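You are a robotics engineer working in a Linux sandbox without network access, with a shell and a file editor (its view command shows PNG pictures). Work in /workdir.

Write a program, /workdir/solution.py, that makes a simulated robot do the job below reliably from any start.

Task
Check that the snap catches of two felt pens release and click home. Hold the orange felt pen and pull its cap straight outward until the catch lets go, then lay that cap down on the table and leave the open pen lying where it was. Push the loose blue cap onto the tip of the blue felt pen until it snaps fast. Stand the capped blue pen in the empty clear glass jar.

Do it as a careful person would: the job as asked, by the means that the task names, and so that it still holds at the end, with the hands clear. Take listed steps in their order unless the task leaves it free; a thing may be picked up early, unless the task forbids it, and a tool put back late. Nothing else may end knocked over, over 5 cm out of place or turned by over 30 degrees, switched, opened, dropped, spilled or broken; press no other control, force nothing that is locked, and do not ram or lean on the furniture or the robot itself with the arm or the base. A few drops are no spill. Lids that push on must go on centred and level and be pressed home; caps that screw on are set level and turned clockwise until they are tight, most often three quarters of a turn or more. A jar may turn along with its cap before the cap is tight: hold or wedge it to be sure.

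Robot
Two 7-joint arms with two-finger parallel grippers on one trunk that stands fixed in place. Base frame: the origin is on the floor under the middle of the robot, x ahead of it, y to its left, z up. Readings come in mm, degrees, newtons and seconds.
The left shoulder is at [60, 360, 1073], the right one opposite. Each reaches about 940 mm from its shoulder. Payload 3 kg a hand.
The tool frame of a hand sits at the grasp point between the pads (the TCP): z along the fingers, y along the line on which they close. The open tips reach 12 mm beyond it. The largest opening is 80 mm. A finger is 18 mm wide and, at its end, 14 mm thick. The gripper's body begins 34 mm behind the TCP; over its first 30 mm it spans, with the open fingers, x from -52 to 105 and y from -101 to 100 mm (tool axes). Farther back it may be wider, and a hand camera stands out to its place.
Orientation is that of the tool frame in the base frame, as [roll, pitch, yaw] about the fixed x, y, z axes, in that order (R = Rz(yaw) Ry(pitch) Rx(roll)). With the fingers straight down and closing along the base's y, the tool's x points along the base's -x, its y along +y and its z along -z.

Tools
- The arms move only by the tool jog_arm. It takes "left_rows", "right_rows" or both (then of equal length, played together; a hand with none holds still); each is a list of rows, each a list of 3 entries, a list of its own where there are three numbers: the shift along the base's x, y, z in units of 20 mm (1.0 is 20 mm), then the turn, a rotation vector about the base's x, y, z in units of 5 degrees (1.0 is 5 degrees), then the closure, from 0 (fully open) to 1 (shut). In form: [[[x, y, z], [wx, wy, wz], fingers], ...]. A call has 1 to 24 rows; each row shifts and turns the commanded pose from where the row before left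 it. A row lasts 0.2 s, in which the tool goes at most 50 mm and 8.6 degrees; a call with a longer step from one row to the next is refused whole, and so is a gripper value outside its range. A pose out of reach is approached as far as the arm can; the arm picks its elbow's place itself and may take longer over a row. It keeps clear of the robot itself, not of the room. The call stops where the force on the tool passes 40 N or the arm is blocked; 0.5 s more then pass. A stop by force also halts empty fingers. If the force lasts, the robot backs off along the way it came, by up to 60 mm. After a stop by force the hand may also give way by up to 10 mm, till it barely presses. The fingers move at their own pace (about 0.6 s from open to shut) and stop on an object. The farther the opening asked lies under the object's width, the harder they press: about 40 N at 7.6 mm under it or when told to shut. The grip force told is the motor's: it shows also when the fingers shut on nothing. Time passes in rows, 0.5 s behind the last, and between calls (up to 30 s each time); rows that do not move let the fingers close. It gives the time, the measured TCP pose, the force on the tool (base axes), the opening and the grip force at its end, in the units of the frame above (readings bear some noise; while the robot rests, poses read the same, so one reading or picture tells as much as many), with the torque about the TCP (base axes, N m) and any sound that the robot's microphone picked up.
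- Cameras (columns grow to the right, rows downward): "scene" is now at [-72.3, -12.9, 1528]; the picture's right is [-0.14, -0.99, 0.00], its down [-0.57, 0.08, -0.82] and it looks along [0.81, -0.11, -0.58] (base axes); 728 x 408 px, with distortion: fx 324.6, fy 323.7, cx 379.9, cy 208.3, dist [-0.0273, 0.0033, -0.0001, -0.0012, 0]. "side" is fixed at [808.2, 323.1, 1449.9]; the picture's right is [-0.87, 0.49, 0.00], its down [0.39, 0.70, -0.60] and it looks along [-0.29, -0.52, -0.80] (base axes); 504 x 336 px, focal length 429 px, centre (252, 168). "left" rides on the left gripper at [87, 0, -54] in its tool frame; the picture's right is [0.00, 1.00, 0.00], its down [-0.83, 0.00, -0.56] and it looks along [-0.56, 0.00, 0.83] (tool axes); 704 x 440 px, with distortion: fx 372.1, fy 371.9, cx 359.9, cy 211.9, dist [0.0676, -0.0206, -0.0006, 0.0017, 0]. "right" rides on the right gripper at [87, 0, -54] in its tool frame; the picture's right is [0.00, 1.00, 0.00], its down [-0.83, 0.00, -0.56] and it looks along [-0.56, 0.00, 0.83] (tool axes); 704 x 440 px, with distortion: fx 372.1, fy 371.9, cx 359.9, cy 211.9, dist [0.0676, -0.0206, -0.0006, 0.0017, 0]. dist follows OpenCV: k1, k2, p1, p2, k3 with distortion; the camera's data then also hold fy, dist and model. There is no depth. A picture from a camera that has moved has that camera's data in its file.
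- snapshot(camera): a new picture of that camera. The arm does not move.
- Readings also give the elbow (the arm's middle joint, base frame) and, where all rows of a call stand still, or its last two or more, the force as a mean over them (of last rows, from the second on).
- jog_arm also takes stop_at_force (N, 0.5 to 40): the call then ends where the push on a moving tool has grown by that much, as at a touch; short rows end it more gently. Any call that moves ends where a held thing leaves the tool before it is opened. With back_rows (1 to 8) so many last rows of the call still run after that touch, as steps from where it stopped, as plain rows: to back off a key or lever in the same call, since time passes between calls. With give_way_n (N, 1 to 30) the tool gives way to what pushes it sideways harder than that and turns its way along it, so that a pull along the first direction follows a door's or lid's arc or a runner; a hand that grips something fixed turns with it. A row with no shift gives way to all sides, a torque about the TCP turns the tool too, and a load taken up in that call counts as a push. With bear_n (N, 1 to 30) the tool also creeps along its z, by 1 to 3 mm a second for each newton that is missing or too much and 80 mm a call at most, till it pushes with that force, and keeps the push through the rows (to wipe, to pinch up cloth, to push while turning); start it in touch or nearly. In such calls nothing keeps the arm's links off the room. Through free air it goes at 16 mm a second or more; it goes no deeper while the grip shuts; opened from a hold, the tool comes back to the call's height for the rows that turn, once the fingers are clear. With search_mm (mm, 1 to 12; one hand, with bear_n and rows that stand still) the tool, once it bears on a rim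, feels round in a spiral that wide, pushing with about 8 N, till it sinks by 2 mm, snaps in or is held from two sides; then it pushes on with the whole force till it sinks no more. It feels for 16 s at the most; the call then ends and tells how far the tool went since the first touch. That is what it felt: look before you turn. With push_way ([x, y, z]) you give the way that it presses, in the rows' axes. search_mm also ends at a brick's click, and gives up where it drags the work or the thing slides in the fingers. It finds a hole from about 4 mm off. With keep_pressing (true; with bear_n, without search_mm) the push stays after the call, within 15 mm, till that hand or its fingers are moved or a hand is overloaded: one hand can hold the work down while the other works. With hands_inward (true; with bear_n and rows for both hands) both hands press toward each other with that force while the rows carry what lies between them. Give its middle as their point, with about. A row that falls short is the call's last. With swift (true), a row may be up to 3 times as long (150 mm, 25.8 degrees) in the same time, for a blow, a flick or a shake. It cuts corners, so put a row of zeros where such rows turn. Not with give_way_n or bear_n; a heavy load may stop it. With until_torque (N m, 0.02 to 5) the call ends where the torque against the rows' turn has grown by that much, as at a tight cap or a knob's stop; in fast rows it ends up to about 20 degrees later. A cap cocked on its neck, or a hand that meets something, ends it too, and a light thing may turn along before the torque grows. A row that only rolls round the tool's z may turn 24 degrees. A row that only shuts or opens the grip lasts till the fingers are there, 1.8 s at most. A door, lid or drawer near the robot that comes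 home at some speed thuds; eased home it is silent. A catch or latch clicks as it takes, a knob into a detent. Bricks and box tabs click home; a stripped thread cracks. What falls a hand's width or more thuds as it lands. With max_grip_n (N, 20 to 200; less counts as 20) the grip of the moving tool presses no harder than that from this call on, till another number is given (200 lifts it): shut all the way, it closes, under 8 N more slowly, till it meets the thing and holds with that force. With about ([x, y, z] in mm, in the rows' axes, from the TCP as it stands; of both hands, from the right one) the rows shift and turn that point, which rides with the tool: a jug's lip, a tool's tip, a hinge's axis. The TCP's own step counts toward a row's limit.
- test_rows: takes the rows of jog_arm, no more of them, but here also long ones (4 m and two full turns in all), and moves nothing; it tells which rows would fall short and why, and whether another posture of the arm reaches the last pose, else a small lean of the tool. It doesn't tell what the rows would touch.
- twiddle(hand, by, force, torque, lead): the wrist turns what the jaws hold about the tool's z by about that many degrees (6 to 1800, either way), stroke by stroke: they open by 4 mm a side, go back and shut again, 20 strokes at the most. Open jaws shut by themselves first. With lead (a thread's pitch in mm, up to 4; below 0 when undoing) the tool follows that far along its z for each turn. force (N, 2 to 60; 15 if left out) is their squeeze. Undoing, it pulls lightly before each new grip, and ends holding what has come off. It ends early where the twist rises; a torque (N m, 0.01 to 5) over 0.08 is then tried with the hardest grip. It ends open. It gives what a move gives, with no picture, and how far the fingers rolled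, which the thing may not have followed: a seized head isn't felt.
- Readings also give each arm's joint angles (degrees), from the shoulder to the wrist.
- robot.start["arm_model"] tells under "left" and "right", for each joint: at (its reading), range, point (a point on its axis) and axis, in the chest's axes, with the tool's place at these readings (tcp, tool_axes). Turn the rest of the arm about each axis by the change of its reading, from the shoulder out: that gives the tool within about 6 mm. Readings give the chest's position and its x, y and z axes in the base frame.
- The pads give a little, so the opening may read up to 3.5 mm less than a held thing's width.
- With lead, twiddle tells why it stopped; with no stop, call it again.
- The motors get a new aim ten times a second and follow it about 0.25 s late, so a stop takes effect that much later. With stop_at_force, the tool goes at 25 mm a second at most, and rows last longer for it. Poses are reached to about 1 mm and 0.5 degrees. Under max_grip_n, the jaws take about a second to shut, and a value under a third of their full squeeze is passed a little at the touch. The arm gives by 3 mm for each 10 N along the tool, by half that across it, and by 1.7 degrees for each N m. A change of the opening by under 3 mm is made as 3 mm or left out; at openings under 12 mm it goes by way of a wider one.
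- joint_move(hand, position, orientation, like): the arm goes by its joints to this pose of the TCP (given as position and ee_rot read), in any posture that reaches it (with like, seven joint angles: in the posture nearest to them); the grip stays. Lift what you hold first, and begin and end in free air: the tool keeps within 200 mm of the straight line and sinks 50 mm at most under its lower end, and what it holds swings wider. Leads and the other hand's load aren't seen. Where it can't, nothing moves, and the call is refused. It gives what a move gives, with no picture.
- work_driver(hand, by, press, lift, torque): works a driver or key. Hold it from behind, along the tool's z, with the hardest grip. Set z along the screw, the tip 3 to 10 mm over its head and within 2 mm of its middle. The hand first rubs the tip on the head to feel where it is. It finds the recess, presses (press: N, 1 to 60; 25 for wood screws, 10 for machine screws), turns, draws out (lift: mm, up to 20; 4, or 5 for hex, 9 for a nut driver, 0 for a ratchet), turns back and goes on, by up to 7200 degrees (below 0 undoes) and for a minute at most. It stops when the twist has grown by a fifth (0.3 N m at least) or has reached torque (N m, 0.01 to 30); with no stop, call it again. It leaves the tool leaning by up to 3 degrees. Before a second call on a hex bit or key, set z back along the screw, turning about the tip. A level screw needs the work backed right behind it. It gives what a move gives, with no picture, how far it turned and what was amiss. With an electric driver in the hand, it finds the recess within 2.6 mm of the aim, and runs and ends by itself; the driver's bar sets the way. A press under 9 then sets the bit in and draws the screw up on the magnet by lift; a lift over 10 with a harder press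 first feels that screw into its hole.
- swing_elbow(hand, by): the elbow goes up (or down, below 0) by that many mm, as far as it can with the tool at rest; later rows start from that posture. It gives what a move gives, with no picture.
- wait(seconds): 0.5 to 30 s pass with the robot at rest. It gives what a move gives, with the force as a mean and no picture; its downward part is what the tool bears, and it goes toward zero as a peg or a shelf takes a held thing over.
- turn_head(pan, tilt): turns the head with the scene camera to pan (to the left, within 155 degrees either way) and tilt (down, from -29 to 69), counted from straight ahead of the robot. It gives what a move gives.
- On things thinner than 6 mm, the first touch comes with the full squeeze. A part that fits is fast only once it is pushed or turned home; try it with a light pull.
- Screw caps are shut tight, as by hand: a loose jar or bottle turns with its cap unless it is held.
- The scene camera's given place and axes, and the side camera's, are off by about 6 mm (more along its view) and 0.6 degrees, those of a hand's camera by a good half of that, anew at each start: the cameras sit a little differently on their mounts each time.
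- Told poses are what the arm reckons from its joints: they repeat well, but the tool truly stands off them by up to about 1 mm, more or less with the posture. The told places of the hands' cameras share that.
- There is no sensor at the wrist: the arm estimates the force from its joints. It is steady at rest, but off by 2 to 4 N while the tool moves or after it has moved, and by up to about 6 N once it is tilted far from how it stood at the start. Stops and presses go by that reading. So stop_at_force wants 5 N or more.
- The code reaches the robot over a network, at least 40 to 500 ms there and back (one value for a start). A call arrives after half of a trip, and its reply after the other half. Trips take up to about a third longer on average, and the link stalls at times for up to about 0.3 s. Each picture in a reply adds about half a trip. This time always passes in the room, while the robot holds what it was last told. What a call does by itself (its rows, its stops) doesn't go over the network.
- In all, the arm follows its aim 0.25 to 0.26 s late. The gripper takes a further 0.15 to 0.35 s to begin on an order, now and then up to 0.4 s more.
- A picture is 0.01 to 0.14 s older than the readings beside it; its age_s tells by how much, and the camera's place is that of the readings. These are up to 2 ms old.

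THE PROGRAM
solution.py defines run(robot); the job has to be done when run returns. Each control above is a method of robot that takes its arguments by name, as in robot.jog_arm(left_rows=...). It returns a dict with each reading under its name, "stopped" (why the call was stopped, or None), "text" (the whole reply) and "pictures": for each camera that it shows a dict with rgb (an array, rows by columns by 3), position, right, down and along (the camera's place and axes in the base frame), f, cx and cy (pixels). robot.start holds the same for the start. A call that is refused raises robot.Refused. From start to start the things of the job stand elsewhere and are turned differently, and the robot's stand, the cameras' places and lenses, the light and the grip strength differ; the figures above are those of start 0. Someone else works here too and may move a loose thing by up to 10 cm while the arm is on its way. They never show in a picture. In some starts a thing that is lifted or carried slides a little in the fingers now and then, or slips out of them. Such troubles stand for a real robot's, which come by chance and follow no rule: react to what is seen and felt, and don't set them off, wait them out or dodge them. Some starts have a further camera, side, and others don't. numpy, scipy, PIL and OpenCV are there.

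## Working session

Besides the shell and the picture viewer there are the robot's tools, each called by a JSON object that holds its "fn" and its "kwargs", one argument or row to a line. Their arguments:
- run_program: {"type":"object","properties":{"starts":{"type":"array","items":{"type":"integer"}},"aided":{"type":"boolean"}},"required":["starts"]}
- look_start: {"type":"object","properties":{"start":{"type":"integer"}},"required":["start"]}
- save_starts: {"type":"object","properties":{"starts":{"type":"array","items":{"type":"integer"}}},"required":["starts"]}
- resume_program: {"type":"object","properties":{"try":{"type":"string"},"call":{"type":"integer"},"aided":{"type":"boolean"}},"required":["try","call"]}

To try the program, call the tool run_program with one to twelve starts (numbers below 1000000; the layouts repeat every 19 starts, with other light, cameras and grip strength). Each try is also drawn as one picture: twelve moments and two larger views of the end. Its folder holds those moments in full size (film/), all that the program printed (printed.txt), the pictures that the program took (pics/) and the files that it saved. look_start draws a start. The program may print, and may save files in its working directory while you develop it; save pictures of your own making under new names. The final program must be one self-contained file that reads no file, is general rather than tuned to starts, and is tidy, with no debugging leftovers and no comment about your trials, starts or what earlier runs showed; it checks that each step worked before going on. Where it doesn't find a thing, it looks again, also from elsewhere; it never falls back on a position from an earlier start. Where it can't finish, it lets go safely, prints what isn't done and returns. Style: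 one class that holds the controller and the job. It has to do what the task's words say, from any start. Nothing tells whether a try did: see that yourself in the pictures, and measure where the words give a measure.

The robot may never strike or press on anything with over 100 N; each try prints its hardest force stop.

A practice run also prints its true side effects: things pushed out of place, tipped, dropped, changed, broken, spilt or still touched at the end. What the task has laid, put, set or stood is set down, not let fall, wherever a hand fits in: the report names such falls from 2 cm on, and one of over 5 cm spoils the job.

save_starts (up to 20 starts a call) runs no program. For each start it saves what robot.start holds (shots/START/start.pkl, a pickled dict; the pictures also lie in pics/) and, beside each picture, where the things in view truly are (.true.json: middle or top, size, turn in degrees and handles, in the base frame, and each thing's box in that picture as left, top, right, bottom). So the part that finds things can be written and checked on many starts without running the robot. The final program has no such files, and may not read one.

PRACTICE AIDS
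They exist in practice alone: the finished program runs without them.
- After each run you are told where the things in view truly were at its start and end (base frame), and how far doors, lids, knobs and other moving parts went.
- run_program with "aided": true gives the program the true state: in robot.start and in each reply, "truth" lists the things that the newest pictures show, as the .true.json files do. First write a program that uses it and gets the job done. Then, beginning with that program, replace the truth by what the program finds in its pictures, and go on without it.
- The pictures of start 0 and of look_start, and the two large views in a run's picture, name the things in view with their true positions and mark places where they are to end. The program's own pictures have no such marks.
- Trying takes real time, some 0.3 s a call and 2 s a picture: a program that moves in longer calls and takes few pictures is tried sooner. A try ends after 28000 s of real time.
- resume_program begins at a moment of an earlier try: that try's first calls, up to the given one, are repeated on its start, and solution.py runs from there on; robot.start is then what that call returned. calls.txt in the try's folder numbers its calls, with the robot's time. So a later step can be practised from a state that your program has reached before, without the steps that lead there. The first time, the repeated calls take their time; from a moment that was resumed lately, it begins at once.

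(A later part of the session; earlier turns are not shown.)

{"fn": "run_program", "kwargs": {
  "starts": [312,313,314,315,316,317,318,319,320,321,322,323]
}}

```text
start 312: the program ran to its end; ended at 174 s after 143 calls; force stops 0; side effects: none; picture: runs/052_start312/film.png
truly, at the start (base frame, mm): felt pen middle [666.0, 146.0, 727.0], turned -90.0 degrees; felt pen middle [666.0, -150.0, 727.0], turned -90.0 degrees; water jar top [698.0, 12.0, 724.0], turned -19.0 degrees; felt pen lid middle [650.0, -80.0, 739.0], turned -90.0 degrees; felt pen lid middle [615.0, 144.0, 728.0], turned -90.0 degrees; water jar middle [698.0, 12.0, 762.0], turned -19.0 degrees; spin art machine on-off key middle [863.0, -371.0, 755.0], slid to -0.0 (shut 0.0, open 4.0); wooden disc middle [896.0, -152.0, 722.0], turned -90.0 degrees; rechargeable cell middle [985.0, -239.0, 768.0], turned -90.0 degrees; spin art machine turntable middle [985.0, -365.0, 758.0], turned to 0.0 degrees (shut 0.0, open 360.0); spin art machine middle [967.0, -356.0, 769.0], turned -90.0 degrees; craft stick frame middle [920.0, 0.0, 722.0], turned -90.0 degrees; wooden disc middle [996.0, -152.0, 722.0], turned -90.0 degrees; glue gun trigger middle [1025.0, -26.0, 812.0], slid to -0.0 (shut 0.0, open 8.0)
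truly, at the end (base frame, mm): felt pen middle [668.0, 146.0, 727.0], turned -87.0 degrees; felt pen middle [697.0, 14.0, 788.0], turned 50.0 degrees; water jar top [698.0, 12.0, 724.0], turned -19.0 degrees; felt pen lid middle [697.0, 14.0, 839.0], turned -85.0 degrees; felt pen lid middle [608.0, 42.0, 728.0], turned -60.0 degrees; water jar middle [698.0, 12.0, 762.0], turned -19.0 degrees; blank plywood gift tag middle [880.0, 168.0, 721.0], turned -90.0 degrees; wooden disc middle [896.0, -152.0, 722.0], turned -90.0 degrees; spin art machine on-off key middle [863.0, -371.0, 755.0], slid to -0.0 (shut 0.0, open 4.0)
truly, parts that move: spin art machine on-off key slides from 0 (shut) to 4 (open) mm: -0 at the start, -0 to -0 on the way, -0 at the end; spin art machine turntable turns from 0 (shut) to 360 (open) degrees: 0 at the start, 0 to 0 on the way, 0 at the end; glue gun trigger slides from 0 (shut) to 8 (open) mm: -0 at the start, -0 to -0 on the way, -0 at the end; glue gun on-off key slides from 0 (shut) to 4 (open) mm: -0 at the start, -0 to -0 on the way, -0 at the end; spin art machine paint arm turns from 0 (shut) to 90 (open) degrees: 0 at the start, 0 to 0 on the way, 0 at the end
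The job is done.

start 313: the program ran to its end; ended at 181 s after 154 calls; force stops 0; side effects: none; picture: runs/052_start313/film.png
truly, at the start (base frame, mm): felt pen middle [666.0, 146.0, 727.0], turned -90.0 degrees; felt pen middle [666.0, -150.0, 727.0], turned -90.0 degrees; water jar top [788.0, 45.0, 724.0], turned 91.0 degrees; felt pen lid middle [615.0, 144.0, 728.0], turned -90.0 degrees; felt pen lid middle [650.0, -80.0, 739.0], turned -90.0 degrees; water jar middle [788.0, 45.0, 762.0], turned 91.0 degrees; blank plywood gift tag middle [880.0, 168.0, 721.0], turned -90.0 degrees
truly, at the end (base frame, mm): felt pen middle [665.0, 147.0, 727.0], turned -87.0 degrees; felt pen middle [785.0, 45.0, 788.0], turned -60.0 degrees; water jar top [788.0, 45.0, 724.0], turned 91.0 degrees; felt pen lid middle [785.0, 45.0, 840.0], turned -20.0 degrees; water jar middle [788.0, 45.0, 762.0], turned 91.0 degrees; felt pen lid middle [668.0, 23.0, 728.0], turned -30.0 degrees; spin art machine on-off key middle [863.0, -371.0, 755.0], slid to -0.0 (shut 0.0, open 4.0); wooden disc middle [896.0, -152.0, 722.0], turned -90.0 degrees; blank plywood gift tag middle [880.0, 168.0, 721.0], turned -90.0 degrees; rechargeable cell middle [985.0, -239.0, 768.0], turned -90.0 degrees; scratch art board middle [892.0, 340.0, 721.0], turned -90.0 degrees; spin art machine turntable middle [985.0, -365.0, 758.0], turned to 0.0 degrees (shut 0.0, open 360.0); craft stick frame middle [920.0, 0.0, 722.0], turned -90.0 degrees; spin art machine middle [967.0, -356.0, 769.0], turned -90.0 degrees; ink pad middle [972.0, 168.0, 726.0], turned -90.0 degrees; wooden disc middle [996.0, -152.0, 722.0], turned -90.0 degrees
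truly, parts that move: spin art machine turntable turns from 0 (shut) to 360 (open) degrees: 0 at the start, 0 to 0 on the way, 0 at the end; glue gun on-off key slides from 0 (shut) to 4 (open) mm: -0 at the start, -0 to -0 on the way, -0 at the end; spin art machine on-off key slides from 0 (shut) to 4 (open) mm: -0 at the start, -0 to -0 on the way, -0 at the end; glue gun trigger slides from 0 (shut) to 8 (open) mm: -0 at the start, -0 to -0 on the way, -0 at the end
The job is done.

start 314: the program ran to its end; ended at 227 s after 176 calls; force stops 0; side effects: none; picture: runs/052_start314/film.png
truly, at the start (base frame, mm): felt pen middle [666.0, 196.0, 727.0], turned -90.0 degrees; felt pen middle [666.0, -100.0, 727.0], turned -90.0 degrees; water jar top [681.0, 110.0, 724.0], turned -145.0 degrees; felt pen lid middle [615.0, 194.0, 728.0], turned -90.0 degrees; water jar middle [681.0, 110.0, 762.0], turned -145.0 degrees; felt pen lid middle [650.0, -30.0, 739.0], turned -90.0 degrees
truly, at the end (base frame, mm): felt pen middle [675.0, 199.0, 727.0], turned -87.0 degrees; felt pen middle [684.0, 111.0, 788.0], turned -30.0 degrees; water jar top [681.0, 110.0, 724.0], turned -145.0 degrees; felt pen lid middle [684.0, 112.0, 840.0], turned 107.0 degrees; felt pen lid middle [647.0, 257.0, 728.0], turned -91.0 degrees; water jar middle [681.0, 110.0, 762.0], turned -145.0 degrees; blank plywood gift tag middle [880.0, 218.0, 721.0], turned -90.0 degrees; spin art machine on-off key middle [863.0, -321.0, 755.0], slid to -0.0 (shut 0.0, open 4.0); wooden disc middle [896.0, -102.0, 722.0], turned -90.0 degrees; scratch art board middle [892.0, 390.0, 721.0], turned -90.0 degrees; rechargeable cell middle [985.0, -189.0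, 768.0], turned -90.0 degrees; ink pad middle [972.0, 218.0, 726.0], turned -90.0 degrees; craft stick frame middle [920.0, 50.0, 722.0], turned -90.0 degrees; wooden stylus middle [952.0, 390.0, 724.0], turned -90.0 degrees; spin art machine turntable middle [985.0, -315.0, 758.0], turned to 0.0 degrees (shut 0.0, open 360.0); wooden disc middle [996.0, -102.0, 722.0], turned -90.0 degrees
truly, parts that move: spin art machine on-off key slides from 0 (shut) to 4 (open) mm: -0 at the start, -0 to -0 on the way, -0 at the end; spin art machine turntable turns from 0 (shut) to 360 (open) degrees: 0 at the start, 0 to 0 on the way, 0 at the end; glue gun trigger slides from 0 (shut) to 8 (open) mm: -0 at the start, -0 to -0 on the way, -0 at the end; glue gun on-off key slides from 0 (shut) to 4 (open) mm: -0 at the start, -0 to -0 on the way, -0 at the end
The job is done.

start 315: the program ran to its end; ended at 210 s after 161 calls; force stops 0; side effects: none; picture: runs/052_start315/film.png
truly, at the start (base frame, mm): felt pen middle [666.0, 146.0, 727.0], turned -90.0 degrees; felt pen middle [666.0, -150.0, 727.0], turned -90.0 degrees; water jar top [638.0, 12.0, 724.0], turned 167.0 degrees; felt pen lid middle [615.0, 144.0, 728.0], turned -90.0 degrees; water jar middle [638.0, 12.0, 762.0], turned 167.0 degrees; felt pen lid middle [650.0, -80.0, 739.0], turned -90.0 degrees; blank plywood gift tag middle [880.0, 168.0, 721.0], turned -90.0 degrees; scratch art board middle [892.0, 340.0, 721.0], turned -90.0 degrees; wooden stylus middle [952.0, 340.0, 724.0], turned -90.0 degrees; ink pad middle [972.0, 168.0, 726.0], turned -90.0 degrees; craft stick frame middle [920.0, 0.0, 722.0], turned -90.0 degrees
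truly, at the end (base frame, mm): felt pen middle [664.0, 146.0, 727.0], turned -87.0 degrees; felt pen middle [634.0, 12.0, 788.0], turned 151.0 degrees; water jar top [638.0, 12.0, 724.0], turned 167.0 degrees; felt pen lid middle [609.0, 206.0, 728.0], turned 0.0 degrees; felt pen lid middle [634.0, 11.0, 840.0], turned 67.0 degrees; spin art machine on-off key middle [863.0, -371.0, 755.0], slid to -0.0 (shut 0.0, open 4.0); water jar middle [638.0, 12.0, 762.0], turned 167.0 degrees; scratch art board middle [892.0, 340.0, 721.0], turned -90.0 degrees
truly, parts that move: spin art machine on-off key slides from 0 (shut) to 4 (open) mm: -0 at the start, -0 to -0 on the way, -0 at the end; glue gun on-off key slides from 0 (shut) to 4 (open) mm: -0 at the start, -0 to -0 on the way, -0 at the end; glue gun trigger slides from 0 (shut) to 8 (open) mm: -0 at the start, -0 to -0 on the way, -0 at the end; spin art machine turntable turns from 0 (shut) to 360 (open) degrees: 0 at the start, 0 to 0 on the way, 0 at the end
The job is done.

start 316: the program ran to its end; ended at 237 s after 189 calls; force stops 0; side effects: none; picture: runs/052_start316/film.png
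truly, at the start (base frame, mm): felt pen middle [666.0, 96.0, 727.0], turned -90.0 degrees; felt pen middle [666.0, -200.0, 727.0], turned -90.0 degrees; water jar top [762.0, -84.0, 724.0], turned 102.0 degrees; felt pen lid middle [615.0, 94.0, 728.0], turned -90.0 degrees; felt pen lid middle [650.0, -130.0, 739.0], turned -90.0 degrees; water jar middle [762.0, -84.0, 762.0], turned 102.0 degrees; spin art machine on-off key middle [863.0, -421.0, 755.0], slid to -0.0 (shut 0.0, open 4.0); blank plywood gift tag middle [880.0, 118.0, 721.0], turned -90.0 degrees; wooden disc middle [896.0, -202.0, 722.0], turned -90.0 degrees
truly, at the end (base frame, mm): felt pen middle [665.0, 96.0, 727.0], turned -87.0 degrees; felt pen middle [761.0, -82.0, 788.0], turned 2.0 degrees; water jar top [762.0, -84.0, 724.0], turned 102.0 degrees; felt pen lid middle [761.0, -82.0, 840.0], turned -50.0 degrees; felt pen lid middle [667.0, 15.0, 728.0], turned 0.0 degrees; water jar middle [762.0, -84.0, 762.0], turned 102.0 degrees; blank plywood gift tag middle [880.0, 118.0, 721.0], turned -90.0 degrees; wooden disc middle [896.0, -202.0, 722.0], turned -90.0 degrees; craft stick frame middle [920.0, -50.0, 722.0], turned -90.0 degrees
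truly, parts that move: spin art machine on-off key slides from 0 (shut) to 4 (open) mm: -0 at the start, -0 to -0 on the way, -0 at the end; glue gun trigger slides from 0 (shut) to 8 (open) mm: -0 at the start, -0 to -0 on the way, -0 at the end; glue gun on-off key slides from 0 (shut) to 4 (open) mm: -0 at the start, -0 to -0 on the way, -0 at the end; spin art machine turntable turns from 0 (shut) to 360 (open) degrees: 0 at the start, 0 to 0 on the way, 0 at the end; spin art machine paint arm turns from 0 (shut) to 90 (open) degrees: 0 at the start, 0 to 0 on the way, 0 at the end
Setback: the blue cap slipped out of the left hand.
The job is done.

start 317: the program ran to its end; ended at 221 s after 147 calls; force stops 0; side effects: none; picture: runs/052_start317/film.png
truly, at the start (base frame, mm): felt pen middle [666.0, 146.0, 727.0], turned -90.0 degrees; felt pen middle [666.0, -150.0, 727.0], turned -90.0 degrees; water jar top [705.0, 42.0, 724.0], turned 72.0 degrees; felt pen lid middle [615.0, 144.0, 728.0], turned -90.0 degrees; felt pen lid middle [650.0, -80.0, 739.0], turned -90.0 degrees; water jar middle [705.0, 42.0, 762.0], turned 72.0 degrees
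truly, at the end (base frame, mm): felt pen middle [666.0, 148.0, 727.0], turned -87.0 degrees; felt pen middle [707.0, 44.0, 788.0], turned -151.0 degrees; water jar top [705.0, 42.0, 724.0], turned 72.0 degrees; felt pen lid middle [707.0, 44.0, 840.0], turned -126.0 degrees; felt pen lid middle [629.0, 61.0, 728.0], turned -60.0 degrees; water jar middle [705.0, 42.0, 762.0], turned 72.0 degrees; blank plywood gift tag middle [880.0, 168.0, 721.0], turned -90.0 degrees; wooden disc middle [896.0, -152.0, 722.0], turned -90.0 degrees; spin art machine on-off key middle [863.0, -371.0, 755.0], slid to -0.0 (shut 0.0, open 4.0)
truly, parts that move: spin art machine on-off key slides from 0 (shut) to 4 (open) mm: -0 at the start, -0 to -0 on the way, -0 at the end; spin art machine turntable turns from 0 (shut) to 360 (open) degrees: 0 at the start, 0 to 0 on the way, 0 at the end; glue gun on-off key slides from 0 (shut) to 4 (open) mm: -0 at the start, -0 to -0 on the way, -0 at the end; glue gun trigger slides from 0 (shut) to 8 (open) mm: -0 at the start, -0 to -0 on the way, -0 at the end
The job is done.

start 318: the program ran to its end; ended at 274 s after 182 calls; force stops 0; side effects: none; picture: runs/052_start318/film.png
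truly, at the start (base frame, mm): felt pen middle [716.0, 146.0, 727.0], turned -90.0 degrees; felt pen middle [716.0, -150.0, 727.0], turned -90.0 degrees; water jar top [853.0, -26.0, 724.0], turned 14.0 degrees; felt pen lid middle [700.0, -80.0, 739.0], turned -90.0 degrees; felt pen lid middle [665.0, 144.0, 728.0], turned -90.0 degrees
truly, at the end (base frame, mm): felt pen middle [715.0, 146.0, 727.0], turned -87.0 degrees; felt pen middle [851.0, -26.0, 788.0], turned 34.0 degrees; water jar top [853.0, -26.0, 724.0], turned 14.0 degrees; felt pen lid middle [850.0, -27.0, 840.0], turned -130.0 degrees; water jar middle [853.0, -26.0, 762.0], turned 14.0 degrees; felt pen lid middle [698.0, -15.0, 728.0], turned 30.0 degrees; spin art machine on-off key middle [913.0, -371.0, 755.0], slid to -0.0 (shut 0.0, open 4.0); wooden disc middle [946.0, -152.0, 722.0], turned -90.0 degrees; blank plywood gift tag middle [930.0, 168.0, 721.0], turned -90.0 degrees; rechargeable cell middle [1035.0, -239.0, 768.0], turned -90.0 degrees; scratch art board middle [942.0, 340.0, 721.0], turned -90.0 degrees; spin art machine turntable middle [1035.0, -365.0, 758.0], turned to 0.0 degrees (shut 0.0, open 360.0); craft stick frame middle [970.0, 0.0, 722.0], turned -90.0 degrees; spin art machine middle [1017.0, -356.0, 769.0], turned -90.0 degrees; ink pad middle [1022.0, 168.0, 726.0], turned -90.0 degrees; wooden disc middle [1046.0, -152.0, 722.0], turned -90.0 degrees
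truly, parts that move: spin art machine turntable turns from 0 (shut) to 360 (open) degrees: 0 at the start, 0 to 0 on the way, 0 at the end; glue gun on-off key slides from 0 (shut) to 4 (open) mm: -0 at the start, -0 to -0 on the way, -0 at the end; spin art machine on-off key slides from 0 (shut) to 4 (open) mm: -0 at the start, -0 to -0 on the way, -0 at the end; glue gun trigger slides from 0 (shut) to 8 (open) mm: -0 at the start, -0 to -0 on the way, -0 at the end
The job is done.

start 319: the program ran to its end; ended at 233 s after 188 calls; force stops 1, the hardest at 40 N; side effects: none; picture: runs/052_start319/film.png
truly, at the start (base frame, mm): felt pen middle [716.0, 96.0, 727.0], turned -90.0 degrees; felt pen middle [716.0, -200.0, 727.0], turned -90.0 degrees; water jar top [674.0, -60.0, 724.0], turned 163.0 degrees; felt pen lid middle [665.0, 94.0, 728.0], turned -90.0 degrees; felt pen lid middle [700.0, -130.0, 739.0], turned -90.0 degrees; water jar middle [674.0, -60.0, 762.0], turned 163.0 degrees
truly, at the end (base frame, mm): felt pen middle [716.0, 101.0, 727.0], turned 93.0 degrees; felt pen middle [676.0, -63.0, 788.0], turned 152.0 degrees; water jar top [674.0, -60.0, 724.0], turned 163.0 degrees; felt pen lid middle [676.0, -63.0, 840.0], turned -44.0 degrees; water jar middle [674.0, -60.0, 762.0], turned 163.0 degrees; felt pen lid middle [716.0, 36.0, 728.0], turned -60.0 degrees; wooden disc middle [946.0, -202.0, 722.0], turned -90.0 degrees; blank plywood gift tag middle [930.0, 118.0, 721.0], turned -90.0 degrees; craft stick frame middle [970.0, -50.0, 722.0], turned -90.0 degrees
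truly, parts that move: spin art machine on-off key slides from 0 (shut) to 4 (open) mm: -0 at the start, -0 to -0 on the way, -0 at the end; glue gun trigger slides from 0 (shut) to 8 (open) mm: -0 at the start, -0 to -0 on the way, -0 at the end; spin art machine turntable turns from 0 (shut) to 360 (open) degrees: 0 at the start, 0 to 0 on the way, 0 at the end; glue gun on-off key slides from 0 (shut) to 4 (open) mm: -0 at the start, -0 to -0 on the way, -0 at the end
The job is done.

start 320: the program ran to its end; ended at 173 s after 145 calls; force stops 0; side effects: none; picture: runs/052_start320/film.png
truly, at the start (base frame, mm): felt pen middle [716.0, 146.0, 727.0], turned -90.0 degrees; felt pen middle [716.0, -150.0, 727.0], turned -90.0 degrees; water jar top [689.0, -5.0, 724.0], turned 16.0 degrees; felt pen lid middle [665.0, 144.0, 728.0], turned -90.0 degrees; felt pen lid middle [700.0, -80.0, 739.0], turned -90.0 degrees; water jar middle [689.0, -5.0, 762.0], turned 16.0 degrees; wooden disc middle [946.0, -152.0, 722.0], turned -90.0 degrees; blank plywood gift tag middle [930.0, 168.0, 721.0], turned -90.0 degrees
truly, at the end (base frame, mm): felt pen middle [714.0, 148.0, 727.0], turned -87.0 degrees; felt pen middle [690.0, -2.0, 788.0], turned -140.0 degrees; water jar top [689.0, -5.0, 724.0], turned 16.0 degrees; felt pen lid middle [689.0, -2.0, 840.0], turned 116.0 degrees; felt pen lid middle [657.0, 85.0, 728.0], turned 61.0 degrees; water jar middle [689.0, -5.0, 762.0], turned 16.0 degrees; blank plywood gift tag middle [930.0, 168.0, 721.0], turned -90.0 degrees; wooden disc middle [946.0, -152.0, 722.0], turned -90.0 degrees; spin art machine on-off key middle [913.0, -371.0, 755.0], slid to -0.0 (shut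 0.0, open 4.0)
truly, parts that move: glue gun trigger slides from 0 (shut) to 8 (open) mm: -0 at the start, -0 to -0 on the way, -0 at the end; spin art machine turntable turns from 0 (shut) to 360 (open) degrees: 0 at the start, 0 to 0 on the way, 0 at the end; glue gun on-off key slides from 0 (shut) to 4 (open) mm: -0 at the start, -0 to -0 on the way, -0 at the end; spin art machine on-off key slides from 0 (shut) to 4 (open) mm: -0 at the start, -0 to -0 on the way, -0 at the end; spin art machine paint arm turns from 0 (shut) to 90 (open) degrees: 0 at the start, 0 to 0 on the way, 0 at the end
The job is done.

start 321: the program ran to its end; ended at 190 s after 167 calls; force stops 0; side effects: none; picture: runs/052_start321/film.png
truly, at the start (base frame, mm): felt pen middle [666.0, 146.0, 727.0], turned -90.0 degrees; felt pen middle [666.0, -150.0, 727.0], turned -90.0 degrees; water jar top [792.0, -121.0, 724.0], turned 177.0 degrees; felt pen lid middle [615.0, 144.0, 728.0], turned -90.0 degrees; felt pen lid middle [650.0, -80.0, 739.0], turned -90.0 degrees; blank plywood gift tag middle [880.0, 168.0, 721.0], turned -90.0 degrees; water jar middle [792.0, -121.0, 762.0], turned 177.0 degrees; scratch art board middle [892.0, 340.0, 721.0], turned -90.0 degrees; craft stick frame middle [920.0, 0.0, 722.0], turned -90.0 degrees; ink pad middle [972.0, 168.0, 726.0], turned -90.0 degrees
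truly, at the end (base frame, mm): felt pen middle [666.0, 147.0, 727.0], turned -87.0 degrees; felt pen middle [789.0, -119.0, 788.0], turned -63.0 degrees; water jar top [792.0, -121.0, 724.0], turned 177.0 degrees; felt pen lid middle [789.0, -119.0, 839.0], turned -46.0 degrees; felt pen lid middle [669.0, 89.0, 728.0], turned -60.0 degrees; water jar middle [792.0, -121.0, 762.0], turned 177.0 degrees; blank plywood gift tag middle [880.0, 168.0, 721.0], turned -90.0 degrees; wooden disc middle [896.0, -152.0, 722.0], turned -90.0 degrees
truly, parts that move: spin art machine turntable turns from 0 (shut) to 360 (open) degrees: 0 at the start, 0 to 0 on the way, 0 at the end; glue gun on-off key slides from 0 (shut) to 4 (open) mm: -0 at the start, -0 to -0 on the way, -0 at the end; spin art machine on-off key slides from 0 (shut) to 4 (open) mm: -0 at the start, -0 to -0 on the way, -0 at the end; glue gun trigger slides from 0 (shut) to 8 (open) mm: -0 at the start, -0 to -0 on the way, -0 at the end; spin art machine paint arm turns from 0 (shut) to 90 (open) degrees: 0 at the start, 0 to 0 on the way, 0 at the end
Setback: the orange cap slipped out of the right hand.
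The job is done.

start 322: the program ran to its end; ended at 185 s after 142 calls; force stops 0; side effects: none; picture: runs/052_start322/film.png
truly, at the start (base frame, mm): felt pen middle [666.0, 196.0, 727.0], turned -90.0 degrees; felt pen middle [666.0, -100.0, 727.0], turned -90.0 degrees; water jar top [743.0, 112.0, 724.0], turned -105.0 degrees; felt pen lid middle [615.0, 194.0, 728.0], turned -90.0 degrees; felt pen lid middle [650.0, -30.0, 739.0], turned -90.0 degrees; spin art machine on-off key middle [863.0, -321.0, 755.0], slid to -0.0 (shut 0.0, open 4.0); water jar middle [743.0, 112.0, 762.0], turned -105.0 degrees; wooden disc middle [896.0, -102.0, 722.0], turned -90.0 degrees; rechargeable cell middle [985.0, -189.0, 768.0], turned -90.0 degrees; scratch art board middle [892.0, 390.0, 721.0], turned -90.0 degrees; spin art machine turntable middle [985.0, -315.0, 758.0], turned to 0.0 degrees (shut 0.0, open 360.0); blank plywood gift tag middle [880.0, 218.0, 721.0], turned -90.0 degrees; spin art machine middle [967.0, -306.0, 769.0], turned -90.0 degrees
truly, at the end (base frame, mm): felt pen middle [665.0, 199.0, 727.0], turned -87.0 degrees; felt pen middle [742.0, 113.0, 788.0], turned -90.0 degrees; water jar top [743.0, 112.0, 724.0], turned -105.0 degrees; felt pen lid middle [742.0, 113.0, 840.0], turned -120.0 degrees; water jar middle [743.0, 112.0, 762.0], turned -105.0 degrees; felt pen lid middle [667.0, 35.0, 728.0], turned 0.0 degrees; blank plywood gift tag middle [880.0, 218.0, 721.0], turned -90.0 degrees; wooden disc middle [896.0, -102.0, 722.0], turned -90.0 degrees; spin art machine on-off key middle [863.0, -321.0, 755.0], slid to -0.0 (shut 0.0, open 4.0)
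truly, parts that move: spin art machine on-off key slides from 0 (shut) to 4 (open) mm: -0 at the start, -0 to -0 on the way, -0 at the end; spin art machine turntable turns from 0 (shut) to 360 (open) degrees: 0 at the start, 0 to 0 on the way, 0 at the end; glue gun on-off key slides from 0 (shut) to 4 (open) mm: -0 at the start, -0 to -0 on the way, -0 at the end; glue gun trigger slides from 0 (shut) to 8 (open) mm: -0 at the start, -0 to -0 on the way, -0 at the end
The job is done.

start 323: the program ran to its end; ended at 170 s after 148 calls; force stops 0; side effects: none; picture: runs/052_start323/film.png
truly, at the start (base frame, mm): felt pen middle [666.0, 97.0, 727.0], turned -90.0 degrees; felt pen middle [666.0, -200.0, 727.0], turned -90.0 degrees; water jar top [740.0, -109.0, 724.0], turned -16.0 degrees; felt pen lid middle [615.0, 94.0, 728.0], turned -90.0 degrees; felt pen lid middle [650.0, -130.0, 739.0], turned -90.0 degrees; water jar middle [740.0, -109.0, 762.0], turned -16.0 degrees
truly, at the end (base frame, mm): felt pen middle [665.0, 99.0, 727.0], turned -87.0 degrees; felt pen middle [739.0, -107.0, 788.0], turned 150.0 degrees; water jar top [740.0, -109.0, 724.0], turned -16.0 degrees; felt pen lid middle [739.0, -107.0, 839.0], turned -111.0 degrees; felt pen lid middle [670.0, 16.0, 728.0], turned 60.0 degrees; water jar middle [740.0, -109.0, 762.0], turned -16.0 degrees; blank plywood gift tag middle [880.0, 118.0, 721.0], turned -90.0 degrees; wooden disc middle [896.0, -202.0, 722.0], turned -90.0 degrees
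truly, parts that move: spin art machine on-off key slides from 0 (shut) to 4 (open) mm: -0 at the start, -0 to -0 on the way, -0 at the end; glue gun on-off key slides from 0 (shut) to 4 (open) mm: -0 at the start, -0 to -0 on the way, -0 at the end; spin art machine turntable turns from 0 (shut) to 360 (open) degrees: 0 at the start, 0 to 0 on the way, 0 at the end; glue gun trigger slides from 0 (shut) to 8 (open) mm: -0 at the start, -0 to -0 on the way, -0 at the end; spin art machine paint arm turns from 0 (shut) to 90 (open) degrees: 0 at the start, 0 to 0 on the way, 0 at the end; spin art machine red paint pump slides from 0 (shut) to 4 (open) mm: -0 at the start, -0 to -0 on the way, -0 at the end
The job is done.
```

```bash
cd /workdir && cmp solution.py clean_v11.py && echo same && wc -l solution.py && ls runs | tail -15 && ls runs/052_start319
```

```text
same
1638 solution.py
051_start15
051_start2
051_start7
052_start312
052_start313
052_start314
052_start315
052_start316
052_start317
052_start318
052_start319
052_start320
052_start321
052_start322
052_start323
calls.txt
film
film.png
pics
printed.txt
solution.py
```

View /workdir/runs/052_start319/film.png

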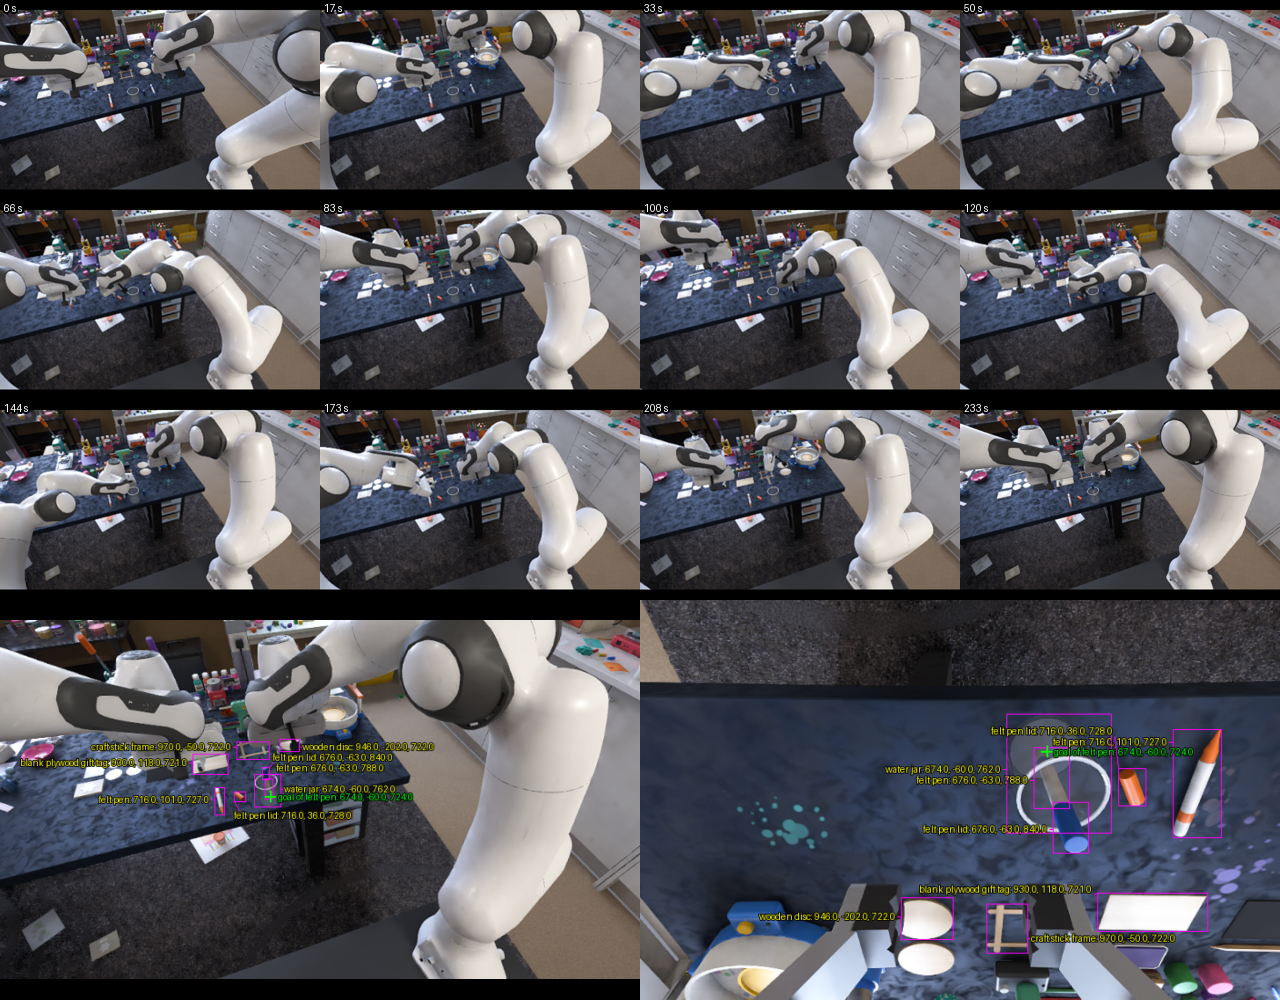

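```bash
cd /workdir && cat runs/052_start319/printed.txt; head -c 1500 runs/052_start319/calls.txt; echo; grep -n -i -E "stop|force" runs/052_start319/calls.txt | cut -c1-260 | head -40; ls runs/052_start319/pics | head -80
```

```text
The job is done.
1 0.1 s snapshot
2 0.4 s snapshot
3 0.7 s snapshot
4 1.0 s snapshot
5 3.6 s test_rows
6 5.0 s jog_arm
7 5.1 s snapshot
8 5.3 s test_rows
9 7.7 s jog_arm
10 7.8 s snapshot
11 9.5 s test_rows
12 10.9 s jog_arm
13 11.0 s snapshot
14 11.2 s test_rows
15 12.6 s jog_arm
16 12.7 s snapshot
17 14.8 s jog_arm
18 15.0 s test_rows
19 16.9 s jog_arm
20 17.0 s snapshot
21 17.3 s test_rows
22 18.5 s jog_arm
23 18.6 s snapshot
24 19.6 s jog_arm
25 21.9 s jog_arm
26 23.1 s jog_arm
27 24.4 s jog_arm
28 25.8 s jog_arm
29 25.9 s snapshot
30 27.1 s test_rows
31 29.5 s jog_arm
32 29.6 s test_rows
33 32.9 s jog_arm
34 35.1 s jog_arm
35 35.4 s test_rows
36 37.6 s jog_arm
37 37.7 s snapshot
38 38.2 s snapshot
39 39.9 s jog_arm
40 40.0 s snapshot
41 41.2 s jog_arm
42 43.6 s jog_arm
43 44.8 s jog_arm
44 46.0 s jog_arm
45 49.9 s jog_arm
46 50.9 s jog_arm
47 51.2 s test_rows
48 55.0 s jog_arm
49 55.2 s test_rows
50 58.4 s jog_arm
51 58.5 s snapshot
52 59.6 s jog_arm
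53 61.4 s jog_arm
54 63.7 s jog_arm
55 64.9 s jog_arm
56 66.4 s jog_arm
57 66.5 s snapshot
58 66.8 s snapshot
59 67.1 s test_rows
60 69.7 s jog_arm
61 69.8 s test_rows
62 72.2 s jog_arm
63 72.3 s snapshot
64 73.6 s jog_arm
65 75.4 s jog_arm
66 78.1 s jog_arm
67 79.3 s jog_arm
68 80.9 s jog_arm
69 81.0 s snapshot
70 81.3 s snapshot
71 81.5 s test_rows
72 83.4 s jog_arm
73 83.5 s snapshot
74 83.7 s test_rows
75 85.1 s jog_arm
76 85.2 s snapshot
77 86.5 s test_rows
78 88.0 s jog_arm
79 88.0 s snapshot
80 88.3 s test_rows
81 89.7 s jog_arm
82 89
000_left.json
000_left.png
000_right.json
000_right.png
000_scene.json
000_scene.png
000_side.json
000_side.png
001_left.json
001_left.png
002_left.json
002_left.png
003_right.json
003_right.png
004_right.json
004_right.png
007_left.json
007_left.png
011_right.json
011_right.png
015_right.json
015_right.png
018_left.json
018_left.png
023_left.json
023_left.png
026_left.json
026_left.png
033_left.json
033_left.png
043_left.json
043_left.png
044_right.json
044_right.png
047_right.json
047_right.png
061_right.json
061_right.png
069_right.json
069_right.png
070_right.json
070_right.png
076_left.json
076_left.png
083_left.json
083_left.png
084_left.json
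084_left.png
088_left.json
088_left.png
091_right.json
091_right.png
094_right.json
094_right.png
098_left.json
098_left.png
101_right.json
101_right.png
105_right.json
105_right.png
112_right.json
112_right.png
120_right.json
120_right.png
127_right.json
127_right.png
128_right.json
128_right.png
137_left.json
137_left.png
140_left.json
140_left.png
147_left.json
147_left.png
154_right.json
154_right.png
157_right.json
157_right.png
165_right.json
165_right.png
```

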